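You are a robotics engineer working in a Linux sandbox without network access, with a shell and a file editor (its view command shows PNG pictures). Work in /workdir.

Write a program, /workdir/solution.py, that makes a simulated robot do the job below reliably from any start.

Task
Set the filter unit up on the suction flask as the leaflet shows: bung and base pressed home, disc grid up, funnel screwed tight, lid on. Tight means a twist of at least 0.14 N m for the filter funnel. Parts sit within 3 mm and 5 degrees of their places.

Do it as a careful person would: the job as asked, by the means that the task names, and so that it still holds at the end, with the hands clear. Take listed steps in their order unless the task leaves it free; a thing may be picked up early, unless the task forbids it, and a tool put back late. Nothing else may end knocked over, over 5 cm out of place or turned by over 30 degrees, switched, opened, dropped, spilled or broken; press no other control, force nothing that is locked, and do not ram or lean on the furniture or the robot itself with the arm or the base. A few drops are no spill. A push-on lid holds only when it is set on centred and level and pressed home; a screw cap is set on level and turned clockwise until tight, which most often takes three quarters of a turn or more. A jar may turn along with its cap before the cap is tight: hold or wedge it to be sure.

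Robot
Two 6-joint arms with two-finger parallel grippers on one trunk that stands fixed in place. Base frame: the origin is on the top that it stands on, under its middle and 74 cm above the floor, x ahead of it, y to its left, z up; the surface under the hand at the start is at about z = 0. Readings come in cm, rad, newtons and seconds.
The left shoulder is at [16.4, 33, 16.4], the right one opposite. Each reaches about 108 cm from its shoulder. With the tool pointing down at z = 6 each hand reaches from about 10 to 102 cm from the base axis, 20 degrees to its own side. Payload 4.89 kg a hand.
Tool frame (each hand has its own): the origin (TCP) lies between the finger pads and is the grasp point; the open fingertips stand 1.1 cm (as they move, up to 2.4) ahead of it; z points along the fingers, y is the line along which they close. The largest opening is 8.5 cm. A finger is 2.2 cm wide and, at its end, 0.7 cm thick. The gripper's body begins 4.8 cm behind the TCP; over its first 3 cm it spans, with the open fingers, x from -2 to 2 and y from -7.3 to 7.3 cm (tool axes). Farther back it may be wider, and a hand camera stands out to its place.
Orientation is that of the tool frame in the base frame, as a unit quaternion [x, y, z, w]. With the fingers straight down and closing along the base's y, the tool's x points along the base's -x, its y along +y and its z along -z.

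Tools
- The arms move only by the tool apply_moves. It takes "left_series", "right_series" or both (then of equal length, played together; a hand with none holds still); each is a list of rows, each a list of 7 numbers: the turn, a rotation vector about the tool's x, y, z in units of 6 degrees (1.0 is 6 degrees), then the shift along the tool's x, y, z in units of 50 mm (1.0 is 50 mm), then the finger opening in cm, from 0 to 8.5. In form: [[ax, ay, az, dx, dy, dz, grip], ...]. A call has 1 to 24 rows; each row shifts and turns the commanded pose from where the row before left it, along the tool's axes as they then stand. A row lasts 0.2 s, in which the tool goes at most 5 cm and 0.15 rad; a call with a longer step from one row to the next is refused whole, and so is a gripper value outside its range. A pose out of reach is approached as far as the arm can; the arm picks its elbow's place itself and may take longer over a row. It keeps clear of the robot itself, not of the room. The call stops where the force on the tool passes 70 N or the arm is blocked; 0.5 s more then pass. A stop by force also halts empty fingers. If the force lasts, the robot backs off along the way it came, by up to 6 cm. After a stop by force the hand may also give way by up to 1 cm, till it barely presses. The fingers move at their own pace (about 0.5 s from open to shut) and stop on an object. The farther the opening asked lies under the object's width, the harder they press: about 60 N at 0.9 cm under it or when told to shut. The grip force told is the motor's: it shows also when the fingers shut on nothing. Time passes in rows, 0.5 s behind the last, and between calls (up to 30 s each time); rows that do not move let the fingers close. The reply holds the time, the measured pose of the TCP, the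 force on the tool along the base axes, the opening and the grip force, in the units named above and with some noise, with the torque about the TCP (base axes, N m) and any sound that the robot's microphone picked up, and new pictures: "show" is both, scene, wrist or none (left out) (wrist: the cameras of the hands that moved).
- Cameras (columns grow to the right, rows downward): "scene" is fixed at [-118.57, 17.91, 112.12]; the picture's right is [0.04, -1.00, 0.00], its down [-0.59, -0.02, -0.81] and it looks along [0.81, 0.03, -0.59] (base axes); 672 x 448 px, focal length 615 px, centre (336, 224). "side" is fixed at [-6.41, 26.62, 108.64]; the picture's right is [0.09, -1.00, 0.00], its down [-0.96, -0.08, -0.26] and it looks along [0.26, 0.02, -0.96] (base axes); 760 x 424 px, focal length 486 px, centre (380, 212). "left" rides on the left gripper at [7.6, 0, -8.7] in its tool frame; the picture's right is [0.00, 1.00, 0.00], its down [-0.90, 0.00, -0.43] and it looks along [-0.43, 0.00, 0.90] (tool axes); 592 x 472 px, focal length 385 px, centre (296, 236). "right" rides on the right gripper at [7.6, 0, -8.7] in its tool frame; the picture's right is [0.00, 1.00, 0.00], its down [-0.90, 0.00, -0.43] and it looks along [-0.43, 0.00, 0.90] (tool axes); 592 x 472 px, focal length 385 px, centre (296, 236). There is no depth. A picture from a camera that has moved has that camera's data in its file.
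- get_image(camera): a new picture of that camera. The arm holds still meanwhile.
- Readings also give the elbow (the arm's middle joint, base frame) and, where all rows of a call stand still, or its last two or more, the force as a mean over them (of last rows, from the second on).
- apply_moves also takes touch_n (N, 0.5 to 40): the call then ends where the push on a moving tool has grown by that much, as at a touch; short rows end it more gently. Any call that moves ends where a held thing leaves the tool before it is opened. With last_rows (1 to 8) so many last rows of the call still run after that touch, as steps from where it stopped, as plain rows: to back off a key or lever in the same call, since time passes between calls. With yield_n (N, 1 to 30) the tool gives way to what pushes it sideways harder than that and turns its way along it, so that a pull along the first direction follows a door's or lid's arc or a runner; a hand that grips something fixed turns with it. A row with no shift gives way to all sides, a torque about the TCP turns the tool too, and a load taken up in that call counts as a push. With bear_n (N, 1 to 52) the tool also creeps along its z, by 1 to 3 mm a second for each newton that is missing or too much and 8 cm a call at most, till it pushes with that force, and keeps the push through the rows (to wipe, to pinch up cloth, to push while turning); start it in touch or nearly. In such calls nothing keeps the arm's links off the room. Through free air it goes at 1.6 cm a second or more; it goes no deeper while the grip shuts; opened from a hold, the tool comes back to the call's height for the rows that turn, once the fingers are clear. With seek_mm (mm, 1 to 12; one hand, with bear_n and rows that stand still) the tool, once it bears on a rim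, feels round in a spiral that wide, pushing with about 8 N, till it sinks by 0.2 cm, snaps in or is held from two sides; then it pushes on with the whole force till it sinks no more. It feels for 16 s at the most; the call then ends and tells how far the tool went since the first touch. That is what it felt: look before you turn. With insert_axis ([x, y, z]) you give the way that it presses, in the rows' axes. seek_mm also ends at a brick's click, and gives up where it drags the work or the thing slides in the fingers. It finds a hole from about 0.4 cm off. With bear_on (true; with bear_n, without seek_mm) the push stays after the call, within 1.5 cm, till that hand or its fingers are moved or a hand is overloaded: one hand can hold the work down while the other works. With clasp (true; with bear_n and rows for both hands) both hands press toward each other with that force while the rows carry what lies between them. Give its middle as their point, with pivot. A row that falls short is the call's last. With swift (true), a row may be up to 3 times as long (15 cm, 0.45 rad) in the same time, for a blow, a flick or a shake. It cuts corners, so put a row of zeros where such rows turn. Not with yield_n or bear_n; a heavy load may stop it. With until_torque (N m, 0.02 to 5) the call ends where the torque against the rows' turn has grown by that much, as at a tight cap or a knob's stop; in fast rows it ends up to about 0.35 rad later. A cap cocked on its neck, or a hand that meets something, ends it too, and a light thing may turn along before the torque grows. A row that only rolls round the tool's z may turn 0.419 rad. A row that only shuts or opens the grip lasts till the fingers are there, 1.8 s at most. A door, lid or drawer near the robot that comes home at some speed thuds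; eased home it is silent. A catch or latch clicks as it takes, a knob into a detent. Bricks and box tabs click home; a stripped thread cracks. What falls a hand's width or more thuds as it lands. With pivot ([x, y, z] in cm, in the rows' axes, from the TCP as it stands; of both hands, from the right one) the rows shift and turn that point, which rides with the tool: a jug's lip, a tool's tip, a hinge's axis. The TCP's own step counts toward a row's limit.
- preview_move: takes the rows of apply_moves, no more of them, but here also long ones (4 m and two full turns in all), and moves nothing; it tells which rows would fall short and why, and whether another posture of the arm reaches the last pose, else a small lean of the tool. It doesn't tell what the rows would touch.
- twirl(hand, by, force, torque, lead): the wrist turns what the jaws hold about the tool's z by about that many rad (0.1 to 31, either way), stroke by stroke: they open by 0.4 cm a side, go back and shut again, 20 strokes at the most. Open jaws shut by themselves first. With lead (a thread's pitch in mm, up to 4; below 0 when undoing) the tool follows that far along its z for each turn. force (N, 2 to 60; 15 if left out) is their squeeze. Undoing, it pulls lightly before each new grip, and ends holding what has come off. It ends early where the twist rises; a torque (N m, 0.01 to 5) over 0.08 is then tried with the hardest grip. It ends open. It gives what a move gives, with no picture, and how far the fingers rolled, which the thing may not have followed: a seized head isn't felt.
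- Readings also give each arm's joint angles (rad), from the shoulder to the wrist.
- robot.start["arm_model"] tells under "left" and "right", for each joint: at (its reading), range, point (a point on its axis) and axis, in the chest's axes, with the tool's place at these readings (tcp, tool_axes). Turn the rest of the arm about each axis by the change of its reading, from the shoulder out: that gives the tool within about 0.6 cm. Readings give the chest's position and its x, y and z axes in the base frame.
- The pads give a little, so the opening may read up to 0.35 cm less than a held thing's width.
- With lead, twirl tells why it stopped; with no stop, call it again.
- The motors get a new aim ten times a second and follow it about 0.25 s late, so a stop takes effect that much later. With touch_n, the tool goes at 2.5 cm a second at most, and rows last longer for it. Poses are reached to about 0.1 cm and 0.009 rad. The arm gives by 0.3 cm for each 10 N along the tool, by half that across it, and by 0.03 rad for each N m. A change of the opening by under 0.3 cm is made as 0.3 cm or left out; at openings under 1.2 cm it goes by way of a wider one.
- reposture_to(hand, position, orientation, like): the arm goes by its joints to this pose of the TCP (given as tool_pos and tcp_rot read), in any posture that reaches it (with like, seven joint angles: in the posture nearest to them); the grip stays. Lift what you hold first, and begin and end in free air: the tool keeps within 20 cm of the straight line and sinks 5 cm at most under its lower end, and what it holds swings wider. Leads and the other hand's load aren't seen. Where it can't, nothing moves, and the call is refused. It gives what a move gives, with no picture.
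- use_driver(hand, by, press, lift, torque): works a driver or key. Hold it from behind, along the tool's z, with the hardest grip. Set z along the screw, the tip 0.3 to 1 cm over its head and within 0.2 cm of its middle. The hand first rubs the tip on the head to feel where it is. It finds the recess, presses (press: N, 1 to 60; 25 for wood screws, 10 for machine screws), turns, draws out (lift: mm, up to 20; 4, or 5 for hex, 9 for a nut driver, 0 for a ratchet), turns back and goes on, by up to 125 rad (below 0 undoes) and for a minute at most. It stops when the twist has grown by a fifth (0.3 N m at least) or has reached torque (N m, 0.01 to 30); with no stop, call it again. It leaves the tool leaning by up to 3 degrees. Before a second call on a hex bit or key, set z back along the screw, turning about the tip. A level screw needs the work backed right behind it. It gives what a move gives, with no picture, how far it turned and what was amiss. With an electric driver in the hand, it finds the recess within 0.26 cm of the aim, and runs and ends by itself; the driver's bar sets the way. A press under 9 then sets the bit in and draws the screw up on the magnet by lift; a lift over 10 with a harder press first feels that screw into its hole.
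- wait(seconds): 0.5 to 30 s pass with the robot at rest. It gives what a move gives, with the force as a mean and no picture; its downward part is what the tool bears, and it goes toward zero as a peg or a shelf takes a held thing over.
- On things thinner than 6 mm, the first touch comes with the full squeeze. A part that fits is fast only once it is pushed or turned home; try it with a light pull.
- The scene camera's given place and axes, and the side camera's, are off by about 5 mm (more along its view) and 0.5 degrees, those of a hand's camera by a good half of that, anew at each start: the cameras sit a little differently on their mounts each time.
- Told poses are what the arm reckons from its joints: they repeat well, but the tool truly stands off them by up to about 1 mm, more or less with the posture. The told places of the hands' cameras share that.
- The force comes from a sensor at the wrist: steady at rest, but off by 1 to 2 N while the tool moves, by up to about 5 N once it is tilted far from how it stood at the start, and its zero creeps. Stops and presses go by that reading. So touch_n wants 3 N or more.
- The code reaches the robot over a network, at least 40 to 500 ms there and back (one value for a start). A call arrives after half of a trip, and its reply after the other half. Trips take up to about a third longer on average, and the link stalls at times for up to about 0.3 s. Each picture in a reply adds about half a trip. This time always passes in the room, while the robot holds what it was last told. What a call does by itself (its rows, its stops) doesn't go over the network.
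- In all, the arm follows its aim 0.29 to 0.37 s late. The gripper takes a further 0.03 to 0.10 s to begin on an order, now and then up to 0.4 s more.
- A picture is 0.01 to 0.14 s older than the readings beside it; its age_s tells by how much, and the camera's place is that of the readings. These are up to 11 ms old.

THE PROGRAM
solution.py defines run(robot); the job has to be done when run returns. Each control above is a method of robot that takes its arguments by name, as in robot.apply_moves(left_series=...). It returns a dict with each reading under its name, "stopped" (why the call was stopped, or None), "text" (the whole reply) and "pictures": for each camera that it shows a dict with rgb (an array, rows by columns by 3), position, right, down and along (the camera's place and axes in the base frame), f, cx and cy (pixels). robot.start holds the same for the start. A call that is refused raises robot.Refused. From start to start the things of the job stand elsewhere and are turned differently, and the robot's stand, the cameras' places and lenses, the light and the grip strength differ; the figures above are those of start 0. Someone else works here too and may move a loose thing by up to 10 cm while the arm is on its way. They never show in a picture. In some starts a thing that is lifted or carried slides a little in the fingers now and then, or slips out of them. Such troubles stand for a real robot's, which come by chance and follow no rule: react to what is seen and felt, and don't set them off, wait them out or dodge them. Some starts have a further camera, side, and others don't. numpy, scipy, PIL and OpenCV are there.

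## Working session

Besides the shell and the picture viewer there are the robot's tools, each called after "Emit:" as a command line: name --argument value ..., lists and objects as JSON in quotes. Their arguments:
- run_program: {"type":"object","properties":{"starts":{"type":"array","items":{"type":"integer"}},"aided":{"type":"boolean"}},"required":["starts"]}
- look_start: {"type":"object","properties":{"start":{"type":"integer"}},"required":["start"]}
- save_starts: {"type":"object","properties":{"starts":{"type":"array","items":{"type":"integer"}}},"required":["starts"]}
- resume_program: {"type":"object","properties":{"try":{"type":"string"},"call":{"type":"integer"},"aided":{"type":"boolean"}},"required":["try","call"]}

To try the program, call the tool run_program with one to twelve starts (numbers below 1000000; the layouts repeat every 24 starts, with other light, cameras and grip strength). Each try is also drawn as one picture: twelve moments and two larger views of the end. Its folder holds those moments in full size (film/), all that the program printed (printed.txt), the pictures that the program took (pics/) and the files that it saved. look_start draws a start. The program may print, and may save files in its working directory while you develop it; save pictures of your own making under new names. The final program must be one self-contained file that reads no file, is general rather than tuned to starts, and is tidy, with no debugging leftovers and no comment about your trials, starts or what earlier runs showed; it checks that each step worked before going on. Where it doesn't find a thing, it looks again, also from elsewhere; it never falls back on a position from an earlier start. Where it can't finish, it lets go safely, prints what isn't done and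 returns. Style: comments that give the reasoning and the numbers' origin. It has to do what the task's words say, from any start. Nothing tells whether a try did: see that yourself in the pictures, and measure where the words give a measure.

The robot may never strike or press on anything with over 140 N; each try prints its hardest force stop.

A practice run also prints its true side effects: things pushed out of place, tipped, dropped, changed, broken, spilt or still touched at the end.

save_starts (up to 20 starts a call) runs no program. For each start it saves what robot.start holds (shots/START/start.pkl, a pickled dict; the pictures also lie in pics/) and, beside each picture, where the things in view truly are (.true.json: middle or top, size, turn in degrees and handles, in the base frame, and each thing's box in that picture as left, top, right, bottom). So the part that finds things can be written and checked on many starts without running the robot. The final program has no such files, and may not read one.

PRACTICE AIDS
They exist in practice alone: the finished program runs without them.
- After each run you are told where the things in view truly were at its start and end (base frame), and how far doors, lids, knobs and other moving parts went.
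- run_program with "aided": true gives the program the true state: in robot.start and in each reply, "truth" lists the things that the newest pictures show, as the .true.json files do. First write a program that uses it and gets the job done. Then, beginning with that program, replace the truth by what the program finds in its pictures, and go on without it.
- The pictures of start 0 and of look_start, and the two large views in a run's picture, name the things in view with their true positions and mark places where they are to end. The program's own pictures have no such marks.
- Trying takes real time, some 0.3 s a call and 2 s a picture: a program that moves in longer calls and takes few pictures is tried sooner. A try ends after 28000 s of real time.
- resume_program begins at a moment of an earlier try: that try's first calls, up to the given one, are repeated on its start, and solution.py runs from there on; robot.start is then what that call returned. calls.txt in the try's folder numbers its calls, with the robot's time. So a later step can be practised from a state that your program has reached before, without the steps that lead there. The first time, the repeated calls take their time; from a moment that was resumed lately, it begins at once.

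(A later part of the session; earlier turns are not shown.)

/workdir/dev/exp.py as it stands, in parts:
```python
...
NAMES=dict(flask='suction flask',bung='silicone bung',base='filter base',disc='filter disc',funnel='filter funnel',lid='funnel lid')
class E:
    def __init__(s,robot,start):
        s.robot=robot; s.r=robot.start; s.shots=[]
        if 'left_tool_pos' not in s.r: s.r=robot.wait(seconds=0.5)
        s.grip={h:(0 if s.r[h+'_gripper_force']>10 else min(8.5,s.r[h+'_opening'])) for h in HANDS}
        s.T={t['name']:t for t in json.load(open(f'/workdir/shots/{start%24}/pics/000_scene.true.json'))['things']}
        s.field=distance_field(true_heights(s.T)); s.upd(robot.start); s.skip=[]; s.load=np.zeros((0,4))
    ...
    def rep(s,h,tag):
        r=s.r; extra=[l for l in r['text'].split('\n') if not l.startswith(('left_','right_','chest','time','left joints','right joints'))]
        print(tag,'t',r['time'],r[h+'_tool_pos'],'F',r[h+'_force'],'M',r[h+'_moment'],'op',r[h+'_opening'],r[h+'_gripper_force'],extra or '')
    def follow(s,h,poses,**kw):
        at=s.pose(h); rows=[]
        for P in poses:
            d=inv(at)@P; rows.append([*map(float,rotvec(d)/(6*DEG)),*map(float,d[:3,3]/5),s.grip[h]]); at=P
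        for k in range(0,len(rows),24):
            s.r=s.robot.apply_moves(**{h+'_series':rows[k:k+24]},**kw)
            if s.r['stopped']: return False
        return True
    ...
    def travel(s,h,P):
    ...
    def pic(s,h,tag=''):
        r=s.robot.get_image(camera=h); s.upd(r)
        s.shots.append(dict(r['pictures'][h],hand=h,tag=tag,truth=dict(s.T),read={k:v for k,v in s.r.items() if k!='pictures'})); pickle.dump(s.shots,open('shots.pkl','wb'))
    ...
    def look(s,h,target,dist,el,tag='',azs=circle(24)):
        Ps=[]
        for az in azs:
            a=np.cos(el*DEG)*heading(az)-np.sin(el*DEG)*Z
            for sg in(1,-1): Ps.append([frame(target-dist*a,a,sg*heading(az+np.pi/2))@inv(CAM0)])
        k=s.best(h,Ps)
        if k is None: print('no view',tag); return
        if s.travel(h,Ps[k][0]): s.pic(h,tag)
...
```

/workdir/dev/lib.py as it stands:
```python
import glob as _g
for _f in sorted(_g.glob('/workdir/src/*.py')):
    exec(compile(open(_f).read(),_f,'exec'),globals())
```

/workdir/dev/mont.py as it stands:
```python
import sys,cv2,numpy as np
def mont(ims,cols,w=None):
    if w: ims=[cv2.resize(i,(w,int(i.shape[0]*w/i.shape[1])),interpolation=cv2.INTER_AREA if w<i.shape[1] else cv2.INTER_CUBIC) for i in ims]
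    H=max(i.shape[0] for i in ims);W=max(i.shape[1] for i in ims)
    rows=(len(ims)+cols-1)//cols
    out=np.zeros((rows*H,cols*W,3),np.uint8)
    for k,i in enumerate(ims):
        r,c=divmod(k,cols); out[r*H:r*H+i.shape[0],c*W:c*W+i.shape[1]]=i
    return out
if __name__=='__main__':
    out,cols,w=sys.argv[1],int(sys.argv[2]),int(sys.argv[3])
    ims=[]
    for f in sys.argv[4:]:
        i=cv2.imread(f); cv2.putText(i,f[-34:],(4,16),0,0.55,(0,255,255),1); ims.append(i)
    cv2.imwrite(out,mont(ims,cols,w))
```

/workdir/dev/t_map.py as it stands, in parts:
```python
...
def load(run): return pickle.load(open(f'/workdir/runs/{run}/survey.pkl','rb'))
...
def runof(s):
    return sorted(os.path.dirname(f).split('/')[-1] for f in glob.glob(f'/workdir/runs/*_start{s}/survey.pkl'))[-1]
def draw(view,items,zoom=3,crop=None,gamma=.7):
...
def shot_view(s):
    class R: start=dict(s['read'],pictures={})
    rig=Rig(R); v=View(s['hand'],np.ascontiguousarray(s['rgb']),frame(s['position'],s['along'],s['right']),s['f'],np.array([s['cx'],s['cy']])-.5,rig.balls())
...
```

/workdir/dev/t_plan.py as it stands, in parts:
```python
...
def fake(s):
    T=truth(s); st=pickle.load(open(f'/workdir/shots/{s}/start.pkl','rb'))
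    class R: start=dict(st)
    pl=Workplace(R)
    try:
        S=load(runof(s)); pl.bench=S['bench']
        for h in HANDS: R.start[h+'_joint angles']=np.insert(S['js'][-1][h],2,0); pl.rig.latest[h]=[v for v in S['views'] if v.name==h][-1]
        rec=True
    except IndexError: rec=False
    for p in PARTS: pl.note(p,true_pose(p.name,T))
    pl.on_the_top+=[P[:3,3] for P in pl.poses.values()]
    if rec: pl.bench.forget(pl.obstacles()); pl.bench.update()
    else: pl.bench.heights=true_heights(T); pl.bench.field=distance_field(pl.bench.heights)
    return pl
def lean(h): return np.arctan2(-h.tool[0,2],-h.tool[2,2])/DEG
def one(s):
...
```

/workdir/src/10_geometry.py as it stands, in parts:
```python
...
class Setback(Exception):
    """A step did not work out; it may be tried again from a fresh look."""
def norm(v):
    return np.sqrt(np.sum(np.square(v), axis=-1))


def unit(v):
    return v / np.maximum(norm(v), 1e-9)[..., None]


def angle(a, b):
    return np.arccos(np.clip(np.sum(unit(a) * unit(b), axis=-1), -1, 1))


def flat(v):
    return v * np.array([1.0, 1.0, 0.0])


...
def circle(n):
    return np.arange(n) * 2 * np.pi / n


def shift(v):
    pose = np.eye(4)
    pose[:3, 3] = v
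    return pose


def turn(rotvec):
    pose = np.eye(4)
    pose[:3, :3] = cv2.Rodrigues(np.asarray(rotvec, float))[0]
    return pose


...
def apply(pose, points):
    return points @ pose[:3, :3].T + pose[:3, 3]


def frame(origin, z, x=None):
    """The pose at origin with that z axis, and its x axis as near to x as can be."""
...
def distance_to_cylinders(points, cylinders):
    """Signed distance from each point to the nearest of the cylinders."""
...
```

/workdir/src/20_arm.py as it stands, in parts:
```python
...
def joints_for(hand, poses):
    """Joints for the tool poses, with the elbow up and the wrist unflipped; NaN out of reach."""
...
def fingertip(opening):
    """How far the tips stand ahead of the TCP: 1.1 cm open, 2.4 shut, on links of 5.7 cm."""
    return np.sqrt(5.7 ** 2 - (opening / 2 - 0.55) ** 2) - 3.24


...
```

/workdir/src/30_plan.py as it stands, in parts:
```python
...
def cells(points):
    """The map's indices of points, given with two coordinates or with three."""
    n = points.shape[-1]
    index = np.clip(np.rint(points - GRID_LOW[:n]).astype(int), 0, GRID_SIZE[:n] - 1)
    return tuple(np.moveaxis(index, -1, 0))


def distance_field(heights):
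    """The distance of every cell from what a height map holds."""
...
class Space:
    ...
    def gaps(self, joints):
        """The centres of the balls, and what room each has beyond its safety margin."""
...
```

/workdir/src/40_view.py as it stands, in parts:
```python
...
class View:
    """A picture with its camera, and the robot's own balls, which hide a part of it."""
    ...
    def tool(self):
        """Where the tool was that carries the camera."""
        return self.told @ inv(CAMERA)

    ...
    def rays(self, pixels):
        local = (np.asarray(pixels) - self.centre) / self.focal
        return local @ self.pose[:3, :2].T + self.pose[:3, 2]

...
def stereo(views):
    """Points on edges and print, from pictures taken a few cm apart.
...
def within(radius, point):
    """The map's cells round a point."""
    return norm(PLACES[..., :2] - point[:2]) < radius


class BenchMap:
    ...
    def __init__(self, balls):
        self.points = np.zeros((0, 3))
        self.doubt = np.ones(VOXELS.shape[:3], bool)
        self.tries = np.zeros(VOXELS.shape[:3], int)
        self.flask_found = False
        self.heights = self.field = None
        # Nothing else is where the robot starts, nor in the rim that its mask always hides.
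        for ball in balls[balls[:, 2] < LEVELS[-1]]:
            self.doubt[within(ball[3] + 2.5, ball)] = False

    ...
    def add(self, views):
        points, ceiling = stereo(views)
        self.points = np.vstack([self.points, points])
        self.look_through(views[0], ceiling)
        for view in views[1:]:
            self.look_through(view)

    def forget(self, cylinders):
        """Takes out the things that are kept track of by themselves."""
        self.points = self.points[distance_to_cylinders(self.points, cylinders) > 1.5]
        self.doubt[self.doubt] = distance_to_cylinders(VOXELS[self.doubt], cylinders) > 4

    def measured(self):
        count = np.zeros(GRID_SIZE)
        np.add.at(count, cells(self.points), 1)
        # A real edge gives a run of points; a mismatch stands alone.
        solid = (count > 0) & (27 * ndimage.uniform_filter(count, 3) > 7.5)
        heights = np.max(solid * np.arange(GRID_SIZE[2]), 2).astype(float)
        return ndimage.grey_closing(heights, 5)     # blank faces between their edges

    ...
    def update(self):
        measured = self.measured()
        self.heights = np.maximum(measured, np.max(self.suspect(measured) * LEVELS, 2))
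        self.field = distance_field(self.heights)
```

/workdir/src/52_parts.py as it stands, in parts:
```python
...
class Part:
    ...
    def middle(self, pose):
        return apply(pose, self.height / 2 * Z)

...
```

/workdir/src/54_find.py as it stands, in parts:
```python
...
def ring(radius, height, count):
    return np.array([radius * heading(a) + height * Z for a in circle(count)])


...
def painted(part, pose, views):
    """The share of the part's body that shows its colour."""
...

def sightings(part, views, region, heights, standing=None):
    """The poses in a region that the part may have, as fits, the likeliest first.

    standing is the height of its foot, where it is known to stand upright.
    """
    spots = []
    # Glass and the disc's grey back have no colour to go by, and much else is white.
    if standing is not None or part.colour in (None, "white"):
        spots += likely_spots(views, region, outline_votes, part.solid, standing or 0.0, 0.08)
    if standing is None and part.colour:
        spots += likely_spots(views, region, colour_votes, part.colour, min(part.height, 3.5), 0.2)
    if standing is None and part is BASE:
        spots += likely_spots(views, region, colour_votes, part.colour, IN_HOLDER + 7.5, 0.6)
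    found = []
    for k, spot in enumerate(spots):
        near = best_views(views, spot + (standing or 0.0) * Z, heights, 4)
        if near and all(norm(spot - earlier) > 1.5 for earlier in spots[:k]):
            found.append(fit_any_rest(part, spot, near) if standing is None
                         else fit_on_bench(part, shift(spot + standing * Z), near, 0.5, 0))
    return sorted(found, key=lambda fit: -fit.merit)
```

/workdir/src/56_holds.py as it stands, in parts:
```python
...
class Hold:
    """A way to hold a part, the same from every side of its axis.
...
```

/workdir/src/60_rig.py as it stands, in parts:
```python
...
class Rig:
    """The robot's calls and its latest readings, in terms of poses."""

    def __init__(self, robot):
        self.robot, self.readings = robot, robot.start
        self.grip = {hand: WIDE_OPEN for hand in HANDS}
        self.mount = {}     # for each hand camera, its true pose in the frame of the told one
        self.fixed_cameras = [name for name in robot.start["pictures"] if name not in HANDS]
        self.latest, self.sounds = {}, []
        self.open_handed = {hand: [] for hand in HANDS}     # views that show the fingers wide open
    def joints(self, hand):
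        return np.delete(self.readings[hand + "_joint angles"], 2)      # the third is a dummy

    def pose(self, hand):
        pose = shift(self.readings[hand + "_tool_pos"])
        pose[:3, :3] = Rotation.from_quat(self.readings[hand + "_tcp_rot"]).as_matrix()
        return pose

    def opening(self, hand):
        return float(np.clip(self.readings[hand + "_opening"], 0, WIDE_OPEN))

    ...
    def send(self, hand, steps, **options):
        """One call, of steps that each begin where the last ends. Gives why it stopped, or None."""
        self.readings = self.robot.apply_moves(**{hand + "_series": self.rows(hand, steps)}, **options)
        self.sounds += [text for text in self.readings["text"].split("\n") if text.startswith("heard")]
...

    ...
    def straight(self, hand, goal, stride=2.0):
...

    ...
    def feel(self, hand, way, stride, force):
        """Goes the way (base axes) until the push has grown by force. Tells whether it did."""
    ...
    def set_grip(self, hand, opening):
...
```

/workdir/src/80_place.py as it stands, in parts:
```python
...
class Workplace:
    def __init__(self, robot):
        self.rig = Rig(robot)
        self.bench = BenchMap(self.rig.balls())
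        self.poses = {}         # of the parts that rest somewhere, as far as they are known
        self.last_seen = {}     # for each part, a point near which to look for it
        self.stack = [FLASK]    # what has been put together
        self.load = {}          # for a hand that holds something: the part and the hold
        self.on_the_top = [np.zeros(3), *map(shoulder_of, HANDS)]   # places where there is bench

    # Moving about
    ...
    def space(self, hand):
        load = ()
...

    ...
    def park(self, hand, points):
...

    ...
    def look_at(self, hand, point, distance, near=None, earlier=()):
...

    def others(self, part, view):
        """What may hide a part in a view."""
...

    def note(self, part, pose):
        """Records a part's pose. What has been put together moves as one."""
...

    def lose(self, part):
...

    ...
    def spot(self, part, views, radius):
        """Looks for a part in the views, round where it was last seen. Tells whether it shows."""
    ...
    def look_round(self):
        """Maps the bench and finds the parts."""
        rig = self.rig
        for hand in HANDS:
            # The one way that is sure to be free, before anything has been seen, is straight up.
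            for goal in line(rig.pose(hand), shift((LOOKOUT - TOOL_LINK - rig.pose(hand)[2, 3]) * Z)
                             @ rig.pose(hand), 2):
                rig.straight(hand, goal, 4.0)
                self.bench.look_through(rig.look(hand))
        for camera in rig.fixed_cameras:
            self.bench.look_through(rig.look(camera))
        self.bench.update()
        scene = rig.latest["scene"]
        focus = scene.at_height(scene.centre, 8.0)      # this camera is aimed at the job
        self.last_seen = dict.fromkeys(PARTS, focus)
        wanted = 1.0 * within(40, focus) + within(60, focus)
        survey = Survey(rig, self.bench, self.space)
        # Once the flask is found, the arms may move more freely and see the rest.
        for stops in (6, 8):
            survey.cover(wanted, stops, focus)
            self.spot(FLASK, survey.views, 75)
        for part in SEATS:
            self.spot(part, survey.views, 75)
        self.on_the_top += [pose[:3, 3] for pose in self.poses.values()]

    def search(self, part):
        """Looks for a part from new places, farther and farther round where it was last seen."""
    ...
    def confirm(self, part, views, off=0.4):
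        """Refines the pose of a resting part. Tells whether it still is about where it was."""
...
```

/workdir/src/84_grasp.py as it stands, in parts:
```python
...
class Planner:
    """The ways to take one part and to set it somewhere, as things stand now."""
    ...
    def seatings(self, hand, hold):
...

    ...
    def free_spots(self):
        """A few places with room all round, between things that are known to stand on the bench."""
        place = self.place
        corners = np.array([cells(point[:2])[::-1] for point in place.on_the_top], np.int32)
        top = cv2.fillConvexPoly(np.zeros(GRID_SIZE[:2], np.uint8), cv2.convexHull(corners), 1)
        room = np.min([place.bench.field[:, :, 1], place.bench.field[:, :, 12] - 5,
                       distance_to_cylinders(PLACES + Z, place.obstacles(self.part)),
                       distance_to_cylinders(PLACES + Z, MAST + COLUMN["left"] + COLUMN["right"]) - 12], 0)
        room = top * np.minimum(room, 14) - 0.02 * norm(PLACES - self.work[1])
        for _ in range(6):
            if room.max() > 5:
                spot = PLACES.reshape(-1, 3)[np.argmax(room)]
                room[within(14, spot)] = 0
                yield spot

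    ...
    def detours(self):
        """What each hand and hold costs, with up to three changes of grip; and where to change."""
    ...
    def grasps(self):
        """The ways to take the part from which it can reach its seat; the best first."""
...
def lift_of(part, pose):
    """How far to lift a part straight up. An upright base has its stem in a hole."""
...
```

```bash
cd /workdir; python3 - <<'E'
p='src/40_view.py'; s=open(p).read()
s=s.replace('''        self.points = np.zeros((0, 3))
''','''        self.points, self.rays = np.zeros((0, 3)), np.zeros((0, 3))
''')
s=s.replace('''        self.points = np.vstack([self.points, points])
''','''        self.points = np.vstack([self.points, points])
        self.rays = np.vstack([self.rays, unit(points - views[0].eye)])
''')
s=s.replace('''        self.points = self.points[distance_to_cylinders(self.points, cylinders) > 1.5]
''','''        # Stereo fattens an edge by up to 2 cm, and errs by more along the line of sight.
        kept = np.all([distance_to_cylinders(self.points + along * self.rays, cylinders) > 2.2
                       for along in (-2, 0, 2, 4)], 0)
        self.points, self.rays = self.points[kept], self.rays[kept]
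''')
open(p,'w').write(s)
p='dev/t_plan.py'; s=open(p).read()
s=s.replace('''        rec=True
''','''        rec=True
        if not hasattr(pl.bench,'rays'):
            f=f'/workdir/runs/{runof(s)}/rays.pkl'
            if not os.path.exists(f):
                P=[(stereo(S['views'][k:k+3])[0],v) for k,v in enumerate(S['views']) if v in S['stations']]
                pickle.dump((np.vstack([p for p,v in P]),np.vstack([unit(p-v.eye) for p,v in P])),open(f,'wb'))
            pl.bench.points,pl.bench.rays=pickle.load(open(f,'rb'))
''')
open(p,'w').write(s)
E
cd dev; OMP_NUM_THREADS=1 python3 t_plan.py "range(24)" | tail -24
```

```text
 0 |bu l   -0  1.8  23/ 0 |ba l   60  2.4  23/ 0 |di  NONE  1     |fu l   75  3.3  23/ 0 |li l   -0  1.6  2s
 1 |bu l   -0  2.4  23/ 0 |ba l  -90  7.6  23/ 0 |di l   -0  2.7  |fu l   30  1.8  23/ 0 |li l   -0  2.3  2s
 2 |bu r   -0  2.0   0/23 |ba r   60  3.1   0/23 |di r   -0  2.4  |fu r   45  3.4   0/23 |li r   -0  1.6  2s
 3 |bu r   -0  1.9   0/23 |ba r   60  2.8   0/23 |di r   45 12.2* |fu r   90  4.9   0/23 |li r  -15  2.3  6s
 4 |bu l   -0  1.5  23/ 0 |ba l   30  1.5  23/ 0 |di l   -0  2.2  |fu l   45  1.4  23/ 0 |li l   -0  1.3  2s
 5 |bu r  -45  4.1   0/23 |ba r  -90  6.9   0/23 |di  NONE  1     |fu l   60  2.8   0/23 |li l  -45 12.1* 10s
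 6 |bu l   -0  1.9  23/ 0 |ba l   45  3.7  23/ 0 |di r  -30 12.8* |fu l   90  4.7  23/ 0 |li l   -0  2.4  6s
 7 |bu l   -0  2.3  23/23 |ba r   60  3.7  23/23 |di r   -0  2.3  |fu r   30  1.4   0/23 |li l   15  2.8  2s
 8 |bu r  -30  3.0   0/ 0 |ba r   75  3.3   0/ 5 |di r  -60 12.5* |fu r -135 25.6*  0/ 9 |li r   30  3.5  5s
 9 |bu r   -0  2.0   0/23 |ba r   60  2.5   0/23 |di r   -0  2.4  |fu r   75  3.8   0/23 |li r  -30  3.1  2s
10 |bu l   15  1.8  23/23 |ba l   60  3.1  23/23 |di l  -30 11.4* |fu l   90  4.6  23/23 |li r   -0  1.7  3s
11 |bu l   45  4.3   0/23 |ba r   30  1.5   0/23 |di  NONE  1     |fu l   75  3.4   0/23 |li r  -30  3.0  5s
12 |bu r   -0  1.7   0/23 |ba  NONE 20      0/23 |di r   -0  4.4  |fu r  -45  6.2   0/23 |li r  -15  2.2  2s
13 |bu r   -0  1.7   0/23 |ba l   75  5.6   0/23 |di l  -45 11.9* |fu l  135 11.4*  0/23 |li r   -0  1.8  12s
14 |bu l   -0  2.6  23/ 0 |ba l   45  2.0  23/ 0 |di l   -0  3.1  |fu l   45  2.8  23/ 0 |li l   -0  1.7  2s
15 |bu r   -0  1.7  23/23 |ba l   60  2.3  23/23 |di r   -0  3.0  |fu r   90  6.0  23/23 |li l   -0  1.3  2s
16 |bu l   -0  1.8  23/ 0 |ba l  -90  6.9  23/ 0 |di l   -0  2.5  |fu l   45  1.2  23/ 0 |li l   -0  1.3  2s
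17 |bu r  -15  3.8   0/23 |ba r   75  3.9   0/23 |di r   45 12.4* |fu r  120 12.1*  0/23 |li r   -0  2.1  8s
18 |bu r  -15  3.3   0/23 |ba r   60  2.5   0/23 |di r   -0  2.9  |fu r   30  2.3   0/23 |li r  -15  2.8  2s
19 |bu l   45  4.3   0/23 |ba l  105 12.7*  0/23 |di  NONE  1     |fu l   75  3.6   0/23 |li  NONE  7     13s
20 |bu l   -0  1.4  23/ 0 |ba l -105 11.1* 23/ 0 |di l   -0  2.1  |fu l  -90  5.3  23/ 0 |li l   -0  1.2  5s
21 |bu r   -0  1.5   0/23 |ba r   30  4.0   0/23 |di r  -60 12.3* |fu r   45  1.8   0/23 |li r   -0  1.5  4s
22 |bu r  -15  2.1   0/23 |ba r   60  2.2   0/23 |di r  -45 11.9* |fu r   60  2.4   0/23 |li r  -15  2.3  5s
23 |bu r   -0  1.0  23/23 |ba r   60  1.8  23/23 |di r   -0  1.6  |fu r   45  1.6  23/23 |li r   -0  0.9  2s
```

```bash
cd /workdir/dev; cat > t_p3.py <<'E'
from t_plan import *
import collections
def why(pl,P,h,hold,pose,rise=3):
    tools=pose@np.array([turn(a*Z) for a in circle(24)])@hold.tool
    tools=tools[(tools[:,2,2]<.05)&(abs(tools[:,2,1])<.6)]; out=[]
    sp=P.space(h,hold.width)
    for T in tools:
        q=joints_for(h,np.array([T@shift(-6*Z),T,shift(rise*Z)@T]))
        if np.isnan(q).any(): continue
        c,g=sp.gaps(q); i,k=np.unravel_index(g.argmin(),g.shape)
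        out.append((round(g[i,k],2),h[0],round(lean(hold)),int(i),int(k),c[i,k],'f%.1f o%.1f'%(sp.field[cells(c[i,k])],distance_to_cylinders(c[i,k][None],sp.obstacles)[0]),q[i]))
    return out
if __name__=='__main__':
  for s,n in eval(sys.argv[1]):
    pl=fake(s)
    for p in SEATS:
        if p.name==n: break
        pl.note(p,shift(flat(pl.poses[FLASK][:3,3])+SEATS[p].home*Z)); pl.stack.append(p)
    P=Planner(pl,p,[]); print(s,n,p.middle(pl.poses[p]),pl.poses[p][:3,2],'flask',pl.poses[FLASK][:2,3],'spots',[tuple(map(int,x[:2])) for x in P.free_spots()])
    for h in HANDS:
        o=sorted([w for hd in HOLDS[p] for w in why(pl,P,h,hd,pl.poses[p])],key=lambda w:-w[0])
        print('  ',sum(w[0]>0 for w in o),*(o[0] if o else ()))
E
OMP_NUM_THREADS=1 python3 t_p3.py "[(0,'disc'),(5,'disc'),(11,'disc'),(19,'disc'),(19,'lid'),(12,'base'),(8,'funnel')]"
```

```text
0 disc [  3.7  -13.1    0.45] [0. 0. 1.] flask [23.8  10.45] spots []
   25 0.21 l -15 1 81 [  1.36 -12.62   0.66] f13.0 o6.9 [ 1.41  0.49  1.78  2.03  1.68 -0.41]
   0 -1.4 r -30 2 14 [ -6.17 -34.2   28.4 ] f5.1 o30.8 [ 0.7  -0.34  2.66  2.    1.15  0.89]
5 disc [ 66.7  -26.6    0.45] [0. 0. 1.] flask [ 51.67 -52.89] spots [(67, -27), (57, -17), (54, -33), (43, -19), (48, -5), (38, 6)]
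   57 0.21 l -15 1 81 [ 66.56 -24.22   0.66] f20.9 o28.0 [ 0.75  1.15  0.66  2.01  1.75 -2.41]
   15 0.18 r -30 1 81 [ 64.37 -26.11   0.63] f22.6 o25.3 [-0.18  0.52  1.93  2.5   1.05  1.67]
11 disc [ 41.3  -24.4    0.45] [0. 0. 1.] flask [ 49.86 -53.76] spots [(43, -16), (26, 17), (41, -2), (29, -22), (42, -43), (56, -22)]
   116 0.25 l 0 1 81 [ 40.45 -22.02   0.7 ] f18.4 o9.2 [ 0.9   0.79  1.31  2.09  1.57 -2.24]
   5 0.18 r -30 1 81 [ 38.92 -24.53   0.62] f19.8 o6.2 [-0.24  0.07  2.53  2.47  1.06  1.29]
19 disc [ 71.7  -34.5    0.45] [0. 0. 1.] flask [ 51.85 -51.1 ] spots [(69, -31), (59, -21), (45, -18), (45, -4), (33, 11), (56, -37)]
   18 0.18 l -30 1 81 [ 73.97 -33.76   0.62] f15.2 o23.8 [0.65 1.32 0.44 2.19 1.26 2.55]
   13 0.15 r -45 1 81 [ 69.37 -33.99   0.59] f14.0 o20.2 [-0.38  0.63  1.81  2.32  0.79  1.41]
19 lid [ 25.5 -22.8   1.3] [0. 0. 1.] flask [ 51.85 -51.1 ] spots [(36, -25), (44, -13), (48, -33), (56, -21), (33, 11), (66, -31)]
   50 1.08 l -15 1 81 [ 25.12 -23.88   1.53] f11.4 o11.3 [1.03 0.7  1.39 1.86 1.44 0.5 ]
   0 -0.19 r -60 1 81 [ 23.23 -25.02   0.26] f12.0 o28.1 [-0.29  0.24  2.45  1.71  1.14  0.27]
12 base [ 14.7 -16.8   2.8] [-0.63 -0.78 -0.  ] flask [ 30.22 -19.92] spots [(34, -57), (19, -19)]
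   0 -1.69 l -135 1 68 [ 10.36 -15.45   3.84] f0.0 o10.2 [0.91 0.53 2.04 2.54 0.75 1.89]
   0 -0.27 r -105 1 52 [ 16.08 -20.     0.18] f7.8 o5.0 [ 0.32 -0.2   2.62  1.9   1.3  -0.72]
8 funnel [ 25.7 -50.7   2.8] [-1.   -0.09  0.  ] flask [ 20.42 -32.22] spots [(35, -40), (22, -19)]
   0 -6.0 l -135 0 34 [ 55.58 -20.55  23.  ] f0.0 o34.8 [0.92 1.3  0.4  1.57 0.67 0.73]
   2 0.27 r -150 1 3 [ 11.27 -29.03  16.4 ] f16.6 o7.2 [-0.39  0.36  2.21  1.6   2.11 -0.03]
```

```bash
cd /workdir; python3 - <<'E'
p='src/84_grasp.py'; s=open(p).read()
s=s.replace('''        corners = np.array([cells(point[:2])[::-1] for point in place.on_the_top], np.int32)
        top = cv2.fillConvexPoly(np.zeros(GRID_SIZE[:2], np.uint8), cv2.convexHull(corners), 1)
''','').replace('''all round, between things that are known to stand on the bench."""''','all round."""').replace("room = top *","room = place.top *")
s=s.replace('''MAST + COLUMN["left"] + COLUMN["right"]) - 12], 0)''','''MAST) - 5,
                       distance_to_cylinders(PLACES + Z, COLUMN["left"] + COLUMN["right"]) - 10], 0)''')
open(p,'w').write(s)
p='src/80_place.py'; s=open(p).read()
s=s.replace('''        self.on_the_top = [np.zeros(3), *map(shoulder_of, HANDS)]   # places where there is bench
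''','''        self.top = None         # the cells where there surely is bench
''')
s=s.replace('''        self.on_the_top += [pose[:3, 3] for pose in self.poses.values()]
''','''        self.top = self.between_things(focus)

    def between_things(self, focus):
        """The bench is convex, so it lies under the hull of all that stands on it."""
        standing = (self.bench.measured() > 2) & within(60, focus)
        for point in [np.zeros(3), *map(shoulder_of, HANDS), *self.last_seen.values()]:
            standing |= within(5, point)
        hull = cv2.convexHull(cv2.findNonZero(standing.astype(np.uint8)))
        return cv2.fillConvexPoly(np.zeros(GRID_SIZE[:2], np.uint8), hull, 1)
''')
open(p,'w').write(s)
p='dev/t_plan.py'; s=open(p).read()
s=s.replace("    pl.on_the_top+=[P[:3,3] for P in pl.poses.values()]\n","")
s=s.replace("    if rec: pl","    if rec and not os.environ.get('TRUE'): pl")
s=s.replace("pl.bench.field=distance_field(pl.bench.heights)\n","pl.bench.field=distance_field(pl.bench.heights); pl.bench.measured=lambda:pl.bench.heights\n    pl.top=pl.between_things(pl.poses[FLASK][:3,3])\n")
open(p,'w').write(s)
E
cd dev; TRUE=1 OMP_NUM_THREADS=1 python3 t_plan.py "range(24)" | tail -24
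```

```text
 0 |bu l   -0  1.8  23/23 |ba r   60  2.2  23/23 |di r   -0  2.2  |fu l   75  3.2  23/23 |li l   -0  1.6  3s
 1 |bu r   -0  1.7  23/23 |ba r   45  2.4  23/23 |di r   -0  2.6  |fu l   30  1.8  23/23 |li r   -0  1.6  3s
 2 |bu r   -0  2.0  23/23 |ba l   45  2.4  23/23 |di r   -0  2.4  |fu r   30  3.0  23/23 |li r   -0  1.6  2s
 3 |bu r   -0  1.9   0/23 |ba r   60  2.8   0/23 |di r   -0  2.6  |fu l   75  3.3   0/23 |li r  -15  2.3  2s
 4 |bu l   -0  1.5  23/ 0 |ba l   30  1.5  23/ 0 |di l   -0  2.2  |fu l   30  1.1  23/ 0 |li l   -0  1.3  2s
 5 |bu r   -0  1.7   0/23 |ba r   75  3.7   0/23 |di r   -0  2.2  |fu r   30  1.5   0/23 |li r   -0  1.6  2s
 6 |bu r   -0  1.7  23/23 |ba r   30  1.5  23/23 |di r   -0  2.1  |fu l   90  4.7  23/23 |li r   -0  1.4  3s
 7 |bu r   -0  1.9  23/23 |ba r   45  2.1  23/23 |di r   -0  2.3  |fu r   30  1.4   0/23 |li r   -0  1.8  3s
 8 |bu l   -0  1.8  23/ 0 |ba r   60  2.2  23/ 5 |di l   -0  2.5  |fu l -105 12.7* 23/ 9 |li r   30  3.5  8s
 9 |bu r   -0  2.0  23/23 |ba r   45  2.0  23/23 |di r   -0  2.3  |fu r   30  2.2  23/23 |li l   15  2.6  3s
10 |bu l   15  1.8  23/23 |ba l   60  3.1  23/23 |di l   30 11.4* |fu l   90  4.6  23/23 |li r   -0  1.7  7s
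11 |bu r   -0  1.9   0/23 |ba r   30  1.4   0/23 |di r   -0  2.4  |fu l   60  2.9   0/23 |li r   -0  1.6  2s
12 |bu r   -0  1.7  23/23 |ba l   75  3.3  23/23 |di r   -0  4.4  |fu l   75  3.3  23/23 |li l   -0  2.0  3s
13 |bu r   -0  1.7   0/23 |ba l   75  5.6   0/23 |di l  -45 11.9* |fu l -135 11.4*  0/23 |li r   -0  1.8  14s
14 |bu r   -0  1.6  23/23 |ba r   45  1.8  23/23 |di r   -0  2.7  |fu l   45  2.8  23/23 |li r   -0  1.2  3s
15 |bu r   -0  1.7  23/23 |ba l   60  2.3  23/23 |di r   -0  2.6  |fu l   45  1.5  23/23 |li l   -0  1.3  3s
16 |bu l   -0  1.8  23/23 |ba l   75  5.8  23/23 |di l   -0  2.5  |fu l   45  1.2  23/23 |li l   -0  1.3  3s
17 |bu l   15  2.8  23/23 |ba l   75  3.1  23/23 |di l   -0  2.6  |fu l  -90  7.3  23/23 |li l   -0  1.7  2s
18 |bu l   15  2.9  23/23 |ba r   45  2.0  23/23 |di l   -0  2.4  |fu r   30  2.3  23/23 |li l   -0  1.7  3s
19 |bu r   -0  1.5   0/23 |ba r   45  1.5   0/23 |di r   -0  1.9  |fu l   45  2.8   0/23 |li r   -0  1.5  2s
20 |bu l   -0  1.4  23/ 0 |ba l   75  3.3  23/ 0 |di l   -0  2.1  |fu l   75  3.0  23/ 0 |li l   -0  1.2  2s
21 |bu r   -0  1.5  23/23 |ba r   30  4.0  23/23 |di l   -0  2.4  |fu r   45  1.8  23/23 |li r   -0  1.5  3s
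22 |bu l   -0  1.8  23/23 |ba r   45  1.8  23/23 |di l   -0  2.5  |fu r   60  2.4  23/23 |li r  -15  2.3  2s
23 |bu r   -0  1.0  23/23 |ba r   60  1.8  23/23 |di r   -0  1.6  |fu r   45  1.6  23/23 |li r   -0  0.9  2s
```

```bash
cd /workdir; ls src dev | tr '\n' ' '; cat > src/90_job.py <<'E'
# ---------------------------------------------------------------------------
# The job.
# ---------------------------------------------------------------------------

SQUEEZE = 0.7       # the opening asked lies this far under a part's width: about 50 N
PRESS = 50.0        # push fits take up to 45 N
TIGHT = 0.22        # N m: the 0.14 asked for, with a margin for the sensor's noise


class Job:
    def __init__(self, robot):
        self.place = Workplace(robot)
        self.rig = self.place.rig
        self.failures = []      # tool poses at which something went wrong

    # Taking a part

    def find(self, hand, part, near=None):
        """Looks closely at a resting part. Gives the view, or None if it is not where it was."""
        place, before = self.place, self.place.poses[part]
        view = place.look_at(hand, apply(before, 0.7 * part.height * Z), 26.0, near)
        if place.confirm(part, [view]):
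            return view
        place.lose(part)
        if not place.spot(part, [view], 14):
            place.search(part)
        return None

    def approach(self, part):
        """Brings a hand before the part, open and lined up with it."""
        place, rig = self.place, self.rig
        for _ in range(4):
            for needed in (place.stack[-1], part):
                if needed not in place.poses:
                    place.search(needed)
            planner = Planner(place, part, self.failures)
            ways = planner.grasps()
            if not ways:
                place.lose(part)        # a new search also maps its surroundings afresh
                raise Setback(f"no hand can take the {part.name} where it lies")
            hand = ways[0].hand
            ways = [way for way in ways if way.hand == hand]
            place.park(OTHER[hand], planner.work)
            first = self.find(hand, part, ways[0].joints)
            if first:
                way = self.go_to(ways)
                if place.confirm(part, [first, rig.look(hand)], 0.15):
                    return way
        raise Setback(f"the {part.name} is not where it was seen")

    def go_to(self, ways):
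        """Travels to the beginning of one of the ways, all of one hand, and gives that one."""
        hand = ways[0].hand
        if hand not in self.place.load:
            ways = [way for way in ways if way.hold.width == ways[0].hold.width]
            self.rig.set_grip(hand, ways[0].hold.width + PLAY)
        return ways[self.place.travel(hand, [way.joints for way in ways])]

    def grip(self, way, part):
        """From the stand-off straight in, and shut."""
        rig, hand, goal = self.rig, way.hand, self.place.poses[part] @ way.tool
        rig.straight(hand, goal @ shift(-STAND_OFF * Z))
        blocked = rig.feel(hand, goal[:3, 3] - rig.pose(hand)[:3, 3], 0.3, 6.0)
        if not blocked:
            rig.set_grip(hand, way.hold.width - SQUEEZE)
        if blocked or not self.grips(hand, way.hold):
            self.failures.append(goal)
            self.let_go(hand, way.hold)
            raise Setback(f"the fingers did not get hold of the {part.name}")

    def grips(self, hand, hold):
        """The pads give by up to 0.35 cm; empty fingers reach the opening that was asked."""
        return -0.5 < self.rig.opening(hand) - hold.width < 0.3

    def let_go(self, hand, hold):
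        self.rig.set_grip(hand, hold.width + PLAY)
        self.place.load.pop(hand, None)
        self.rig.straight(hand, self.rig.pose(hand) @ shift(-STAND_OFF * Z), 1.0)

    def pick_up(self, part):
        place, rig = self.place, self.rig
        way = self.approach(part)
        self.grip(way, part)
        pose = place.poses.pop(part)
        place.load[way.hand] = part, way.hold
        rig.straight(way.hand, shift(lift_of(part, pose) * Z) @ rig.pose(way.hand), 0.7)

    def check_hold(self, view):
        """Measures how the part sits in the fingers, and takes that for the hold."""
        part, hold = self.place.load[view.name]
        guess, about = view.tool @ inv(hold.tool), view.tool @ shift(hold.contact)
        # Flat pads leave it free to slide between them and to swing round the line they close along.
        close, wide = (Fit(part.solid, guess, about, [off, 0.03, off, 0.01, swung, 0.01], [view], samples=count)
                       for off, swung, count in ((0.1, 0.02, 600), (0.5, 0.15, 8000)))
        if wide.support > close.support + 0.08:
            close = Fit(part.solid, wide.pose, about, close.spread, [view], samples=600)
        if not self.grips(view.name, hold) or close.support < 0.25:
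            raise Setback(f"the {part.name} does not sit in the fingers")
        hold = copy.copy(hold)
        hold.tool = inv(close.pose) @ view.tool
        self.place.load[view.name] = part, hold
        return hold

    def held_pose(self, hand):
        return self.rig.pose(hand) @ inv(self.place.load[hand][1].tool)

    # Setting it down

    def deliver(self, hand, part):
        """Sets the held part on its seat if this hold allows, and else where it can be taken anew."""
        place = self.place
        hold = self.check_hold(self.rig.look(hand))
        for _ in range(3):
            if SEATS[part].carrier not in place.poses:
                place.search(SEATS[part].carrier)
            planner = Planner(place, part, self.failures)
            planner.parked[OTHER[hand]] = self.rig.joints(OTHER[hand])
            ways = planner.seatings(hand, hold) if hold.cost is not None else []
            if not ways:
                return self.lay_down(hand, part, planner)
            first = self.find(hand, SEATS[part].carrier, ways[0].joints)
            if first:
                self.go_to(ways)
                return self.set_on(hand, part, first)
        raise Setback("the flask is not where it was seen")

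    def lay_down(self, hand, part, planner):
        place, rig, hold = self.place, self.rig, self.place.load[hand][1]
        options = sorted(((onward + way.cost, way, rest) for onward, released, rest in planner.detours[1]
                          for way in planner.ways(hand, hold, shift(0.1 * Z) @ released, HOVER, True)[:1]),
                         key=lambda option: option[0])
        rest = options[place.travel(hand, [way.joints for _, way, _ in options])][2]
        if not rig.feel(hand, -(HOVER + 0.6) * Z, 0.1, 3.5):
            raise Setback(f"there is no bench under the {part.name}")
        self.ease_off(hand)
        place.note(part, rest)
        self.let_go(hand, hold)

    def ease_off(self, hand):
        """Takes the push off after a touch, so that the hand doesn't sink when it opens."""
        self.rig.follow(hand, [shift(0.08 * Z) @ self.rig.pose(hand)])

    def line_up(self, hand, part, height, aside=0.0):
        """Brings the held part upright over its seat, with its foot at that height."""
        foot = flat(self.seat_of(part)) + aside + height * Z
        goal = frame(foot, Z, self.held_pose(hand)[:3, 0]) @ self.place.load[hand][1].tool
        self.rig.straight(hand, goal, 0.7)

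    def seat_of(self, part):
        carrier = SEATS[part].carrier
        return apply(self.place.poses[carrier], carrier.height * Z)

    def set_on(self, hand, part, first):
        """Lines the part up by eye, and lets it down till it is felt to have gone in."""
        place, rig, seat = self.place, self.rig, SEATS[part]
        views = [first]
        for gap in (1.2, 0.5):
            views.append(rig.look(hand))
            hold = self.check_hold(views[-1])
            if not place.confirm(seat.carrier, views, 0.1):
                raise Setback("the flask is not where it was seen")
            self.line_up(hand, part, seat.rim + gap)
        # Sliding round on the rim would rock the light flask, so the part is lifted for each try.
        for aside in [0.0, *ring(0.11, 0, 6), *ring(0.22, 0, 10)]:
            self.line_up(hand, part, seat.rim + 0.4, aside)
            touched = rig.feel(hand, (seat.home - 0.3 - self.held_pose(hand)[2, 3]) * Z, 0.1, 4.0)
            if not self.grips(hand, hold):
                raise Setback(f"the {part.name} slipped out of the fingers")
            if not touched:
                break
            if self.held_pose(hand)[2, 3] < seat.entered:
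                if part in (BUNG, BASE):
                    rig.feel(hand, (seat.home - 0.4 - self.held_pose(hand)[2, 3]) * Z, 0.1, 8.0)
                    self.ease_off(hand)
                self.ease_off(hand)
                place.note(part, self.held_pose(hand))
                return self.let_go(hand, hold)
            rig.follow(hand, [shift(0.4 * Z) @ rig.pose(hand)])
        self.failures.append(rig.pose(hand))
        rig.straight(hand, shift((seat.rim + HOVER - self.held_pose(hand)[2, 3]) * Z) @ rig.pose(hand), 0.7)
        raise Setback(f"the {part.name} did not go into its seat")

    # Making it fast

    def over(self, part, hold):
        """The ways from above to a part that sits on the stack, for the hand that has the most."""
        planner = Planner(self.place, part, self.failures)
        pose = shift(self.place.poses[part][:3, 3])
        ways = max((planner.ways(hand, hold, pose, HOVER, False) for hand in HANDS),
                   key=lambda ways: len(ways) - 3 * ways[0].cost if ways else -99)
        if not ways:
            raise Setback(f"no hand gets at the {part.name} from above")
        self.place.park(OTHER[ways[0].hand], planner.work)
        return ways

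    def press_home(self, part):
        rig, seat = self.rig, SEATS[part]
        # The fingertips bear on the bung beside its hole, and on the floor of the base's recess.
        face = {BUNG: 2.7, BASE: 7.8}[part]
        way = self.go_to(self.over(part, Hold(1.2 - PLAY, face)))
        hand = way.hand
        self.inspect(part, [rig.look(hand)])
        goal = shift(apply(self.place.poses[part], face * Z) - face * Z) @ way.tool
        rig.straight(hand, shift(1.2 * Z) @ goal, 1.0)
        if not rig.feel(hand, -2.2 * Z, 0.1, 4.0):
            rig.straight(hand, shift(STAND_OFF * Z) @ goal)
            raise Setback(f"the {part.name} is not under the fingers")
        rig.send(hand, [np.eye(4)] * 10, bear_n=PRESS)
        rig.send(hand, [np.eye(4)] * 6, bear_n=3.0)
        proud = rig.pose(hand)[2, 3] - fingertip(rig.opening(hand)) - face - seat.home
        rig.straight(hand, shift(STAND_OFF * Z) @ goal, 1.0)
        if proud > 0.2:
            raise Setback(f"the {part.name} still stands {10 * proud:.0f} mm proud")
        self.place.note(part, shift(flat(self.place.poses[part][:3, 3]) + seat.home * Z))
        return hand

    def screw_tight(self, part):
        """Turns the funnel clockwise, stroke by stroke. Pushing down wedges what is under it."""
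        rig = self.rig
        ways = sorted(self.over(part, Hold(5.4, part.height, 2.6)), key=lambda way: way.joints[5])
        # The longest run of neighbouring ways is the arc through which the hand can roll.
        breaks = np.flatnonzero(np.diff([way.joints[5] for way in ways]) > 0.3) + 1
        arc = [ways[k] for k in max(np.split(np.arange(len(ways)), breaks), key=len)]
        hand, sweep = arc[0].hand, arc[-1].joints[5] - arc[0].joints[5]
        way = self.go_to([arc[0] if hand == "right" else arc[-1]])
        self.inspect(part, [rig.look(hand)])
        self.place.note(part, shift(apply(self.place.poses[part], 6 * Z) - 6 * Z))
        self.grip(way, part)
        start, turned, count = rig.pose(hand), 0.0, int(sweep / (18 * DEG)) + 1
        # The thread takes a turn and a half.
        while turned < 5 * 2 * np.pi:
            roll = rig.joints(hand)[5]
            stopped = rig.send(hand, [np.eye(4)] * 3 + [turn(sweep / count * Z)] * count,
                               bear_n=25.0, until_torque=TIGHT)
            turned += abs(rig.joints(hand)[5] - roll)
            rig.send(hand, [np.eye(4)] * 6, bear_n=1.0)
            if stopped:
                break
            rig.set_grip(hand, way.hold.width + PLAY)
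            back = abs(rig.joints(hand)[5] - roll)
            rig.follow(hand, [start @ turn(left * Z) for left in np.linspace(back, 0, count + 1)[1:]])
            rig.set_grip(hand, way.hold.width - SQUEEZE)
        self.let_go(hand, way.hold)
        if not stopped:
            raise Setback("the funnel does not come tight")
        self.place.note(part, shift(flat(self.place.poses[part][:3, 3]) + SEATS[part].home * Z))
        return hand

    # Checking

    def inspect(self, part, views):
        """Measures how a part sits on the stack; it is to be upright and centred in its seat."""
        place, before = self.place, self.place.poses[part]
        fit = Fit(part.solid, before, shift(part.middle(before)), [0.2, 0.2, 0.2, 0.03, 0.03, 0], views,
                  place.others(part, views[-1]), 4000)
        if fit.support * min(1.0, 1.25 * painted(part, fit.pose, views)) < 0.8 * CONVINCING[part]:
            place.lose(part)
            raise Setback(f"the {part.name} does not show in its seat")
        place.note(part, fit.pose)
        if not self.in_seat(part):
            raise Setback(f"the {part.name} sits askew")

    def in_seat(self, part):
        poses, seat = self.place.poses, SEATS[part]
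        return (part in poses and seat.carrier in poses and angle(poses[part][:3, 2], Z) < 8 * DEG
                and norm(flat(poses[part][:3, 3] - self.seat_of(part))) < 1.5
                and seat.home - 0.5 < poses[part][2, 3] < seat.entered + 0.1)

    def mount(self, part):
        place = self.place
        for _ in range(10):
            if place.load:
                self.deliver(*place.load, part)
            elif not self.in_seat(part):
                self.pick_up(part)
        if not self.in_seat(part):
            raise Setback(f"the {part.name} did not get to its seat")
        if part in (BUNG, BASE):
            hand = self.press_home(part)
        elif part is FUNNEL:
            hand = self.screw_tight(part)
        else:
            hand = min(HANDS, key=lambda hand: norm(self.rig.pose(hand)[:3, 3] - self.seat_of(part)))
        views = []
        for _ in range(2):
            views.append(place.look_at(hand, self.seat_of(part), 22.0, earlier=views))
        if not place.confirm(SEATS[part].carrier, views):
            raise Setback("the flask is not where it was seen")
        self.inspect(part, views)
        place.stack.append(part)

    def recover(self):
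        """After a setback: what has left the fingers must be looked for again."""
        for hand, (part, hold) in list(self.place.load.items()):
            self.rig.send(hand, [np.eye(4)] * 3)
            if not self.grips(hand, hold):
                self.place.last_seen[part] = flat(self.rig.pose(hand)[:3, 3])
                del self.place.load[hand]

    def run(self):
        self.place.look_round()
        for part in SEATS:
            for _ in range(8):
                try:
                    self.mount(part)
                    break
                except (Setback, self.rig.robot.Refused) as setback:
                    print(f"{part.name}: {setback}")
                    self.recover()
            else:
                return


def run(robot):
    Job(robot).run()
E
cat > dev/harness.py <<'E'
# dev wrapper: logs, checkpoints, resume
import sys,os; sys.path.insert(0,'/workdir/dev')
from exp import *
import lib, traceback
from t_map import draw
from mont import mont
class Spy:
    def __init__(s,robot,n=0): s.r=robot; s.start=robot.start; s.Refused=robot.Refused; s.n=n; s.T={}; s.upd(robot.start)
    def upd(s,r): s.T.update({t['name']:t for t in r.get('truth',[])})
    def __getattr__(s,k):
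        f=getattr(s.r,k)
        def g(**kw):
            s.n+=1; r=f(**kw); s.upd(r)
            if k!='get_image':
                h='left' if 'left_series' in kw else 'right'; opt={a:b for a,b in kw.items() if 'series' not in a}
                extra=[l for l in r['text'].split('\n') if not l.startswith(('left_','right_','chest','time','left joints','right joints'))]
                rows=kw.get(h+'_series',[[0]*7])
                if opt or extra or not np.any(np.array(rows)[:,:6]): log(f"  {h[0]} {opt} n{len(rows)} g{rows[-1][6]:.1f}",r[h+'_tool_pos'],'F',r[h+'_force'],'M',r[h+'_moment'],'op',r[h+'_opening'],r[h+'_gripper_force'],[e[:110] for e in extra] or '')
            return r
        return g
spy=None; t0=time.time(); fitn=[0]
def log(*a):
    with open('log.txt','a') as f: print(f'[{spy.n} {time.time()-t0:.0f}s]',*a,file=f)
def true(part):
    t=spy.T.get(NAMES[part.name]); return f"TRUE {t['centre']} y{t['yaw']} t{t['tilt']} z{t['foot_top_z'][0]}" if t else ''
def say(part,P): return f"{part.middle(P)} tilt {angle(P[:3,2],Z)/DEG:.1f} z {P[2,3]:.2f}"
def short(a):
    if isinstance(a,Part): return a.name
    if isinstance(a,str): return a
    if isinstance(a,Way): return f"way({a.hand} {np.arctan2(-a.hold.tool[0,2],-a.hold.tool[2,2])/DEG:.0f} c{a.cost:.1f})"
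    return ''
def trace(cls,name):
    f=getattr(cls,name)
    def g(self,*a,**k):
        log(name,*[x for x in map(short,a) if x]); return f(self,*a,**k)
    setattr(cls,name,g)
lastfit=[]
def save_fit(tag,fit):
    try: cv2.imwrite(f'fit_{spy.n:04d}_{tag}.jpg',mont([cv2.resize(draw(v,[fit],2,30),(330,330)) for v in fit.views[-3:]],3))
    except Exception as e: log('nodraw',e)
def instrument():
    View.__getstate__=lambda s:{k:v for k,v in s.__dict__.items() if k not in('edges','colours')}
    Rig.__getstate__=lambda s:{k:({a:b for a,b in v.items() if a!='pictures'} if k=='readings' else v) for k,v in s.__dict__.items() if k!='robot'}
    fi=Fit.__init__
    def init(s,*a,**k): fi(s,*a,**k); lastfit[:]=lastfit[-3:]+[s]
    Fit.__init__=init
    for n in 'pick_up grip deliver lay_down set_on press_home screw_tight let_go recover'.split(): trace(Job,n)
    for n in 'search park lose'.split(): trace(Workplace,n)
    def after(cls,name,fn):
        f=getattr(cls,name)
        def g(self,*a,**k):
            r=None
            try: r=f(self,*a,**k); return r
            finally: fn(self,r,*a)
        setattr(cls,name,g)
    def conf(s,r,part,views,*a):
        f=lastfit[-1]; log('confirm',part.name,r,len(views),'m%.2f s%.2f n%d'%(getattr(f,'merit',-1),f.support,f.count),say(part,f.pose),true(part)); save_fit('c'+part.name,f)
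    after(Workplace,'confirm',conf)
    def insp(s,r,part,views,*a):
        f=lastfit[-1]; log('inspect',part.name,len(views),'s%.2f n%d'%(f.support,f.count),say(part,f.pose),true(part)); save_fit('i'+part.name,f)
    after(Job,'inspect',insp)
    def hold(s,r,view,*a):
        part,h=s.place.load[view.name]; f=min(lastfit[-3:],key=lambda f:norm((f.pose-view.tool@inv(h.tool)).ravel()))
        log('hold',part.name,['%.2f'%x.support for x in lastfit[-3:] if x.views[0] is view],f.count,f.offset*f.spread*[1,1,1,57,57,57],say(part,f.pose),true(part)); save_fit('h'+part.name,f)
    after(Job,'check_hold',hold)
    after(Workplace,'spot',lambda s,r,part,views,*a:log('spot',part.name,r,len(views),say(part,s.poses[part]) if r else '',true(part)))
    sg=lib.sightings
    def sight(part,*a,**k):
        F=sg(part,*a,**k); log('  sightings',[(round(f.merit,2),*map(int,part.middle(f.pose)[:2]),int(angle(f.pose[:3,2],Z)/DEG)) for f in F[:3]]); return F
    lib.sightings=sight
    def checkpoint(s,*a): pickle.dump(s,open(f'ck_{spy.n}.pkl','wb')); log('CHECKPOINT')
    m=Job.mount
    def mount(s,part):
        if part in s.place.stack: return
        if part.name==STOP[0]: checkpoint(s); raise SystemExit
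        checkpoint(s)
        try: return m(s,part)
        except Exception as e:
            log('SETBACK',repr(e)); STOP[1]-=1
            if STOP[1]<0: print('too many',repr(e)); traceback.print_exc(file=open('log.txt','a')); raise SystemExit
            raise
    Job.mount=mount
STOP=[None,3]
def main(robot,resume=None,stop=None,setbacks=3):
    global spy,t0
    np.set_printoptions(legacy='1.25'); t0=time.time()
    STOP[:]=stop,setbacks
    if not hasattr(Job,'_i'): instrument(); Job._i=1
    try:
        if resume:
            spy=Spy(robot,resume[1]); job=pickle.load(open(f'/workdir/runs/{resume[0]}/ck_{resume[1]}.pkl','rb')); job.rig.robot=spy
            Workplace.look_round=lambda s:None
        else: spy=Spy(robot); job=Job(spy)
        job.run()
    except SystemExit: pass
    print('stack',len(job.place.stack),'calls',spy.n,'real',round(time.time()-t0),'cpu',round(time.process_time()))
E
cat > solution.py <<'E'
import sys; sys.path.insert(0,'/workdir/dev')
import harness
def run(robot): harness.main(robot,setbacks=1)
E
```

```text
dev: __pycache__ basic.py exp.py kin.py lib.py mont.py s_survey.py t_ba.py t_ba2.py t_balls.py t_f2.py t_find.py t_grip.py t_map.py t_map2.py t_map3.py t_models.py t_mount.py t_p2.py t_p3.py t_plan.py t_pole.py t_prev.py t_prof.py t_refine.py  src: 10_geometry.py 20_arm.py 30_plan.py 40_view.py 50_fit.py 52_parts.py 54_find.py 56_holds.py 60_rig.py 70_survey.py 80_place.py 84_grasp.py 
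```

Emit:
run_program --starts '[4]' --aided true

```text
start 4: the program ran to its end; ended at 360 s after 211 calls; force stops 0; side effects: none; picture: runs/023_start4/film.png
truly, at the start (base frame, cm): suction flask middle [69.6, 62.3, 5.5], turned -127.0 degrees; filter disc middle [52.0, 51.8, 0.5], turned 40.0 degrees; funnel lid middle [65.7, 28.3, 1.3], turned -75.0 degrees; silicone bung middle [63.7, 44.4, 1.4], turned -69.0 degrees; filter base middle [55.4, 17.6, 2.8], turned -116.0 degrees; filter funnel middle [37.8, 38.8, 2.8], turned -20.0 degrees; filter leaflet middle [38.3, 69.3, 13.3], turned 41.0 degrees
truly, at the end (base frame, cm): suction flask middle [69.7, 62.3, 5.5], turned -127.0 degrees; filter disc middle [52.0, 51.8, 0.5], turned 40.0 degrees; funnel lid middle [65.7, 28.3, 1.3], turned -75.0 degrees; silicone bung middle [69.8, 62.5, 11.1], turned -24.0 degrees; filter base middle [69.8, 62.5, 11.7], turned -98.0 degrees; filter funnel middle [37.8, 38.8, 2.8], turned -20.0 degrees; green oxygen sensor middle [83.9, 68.3, 4.3], turned 45.0 degrees; blue acidity sensor middle [86.4, 70.9, 4.3], turned 45.0 degrees; yellow turbidity sensor middle [89.0, 73.4, 4.3], turned 45.0 degrees; red conductivity sensor middle [91.5, 75.9, 4.3], turned 45.0 degrees; sensor holder middle [90.5, 75.0, 2.5], turned 45.0 degrees; wiper shaft middle [94.0, 78.5, 5.5], turned 45.0 degrees; filter leaflet middle [38.3, 69.3, 13.3], turned 41.0 degrees; wiper brush middle [97.3, 81.8, 4.0], turned 45.0 degrees
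base: the flask is not where it was seen
too many Setback('the flask is not where it was seen')
stack 2 calls 211 real 356 cpu 64
```

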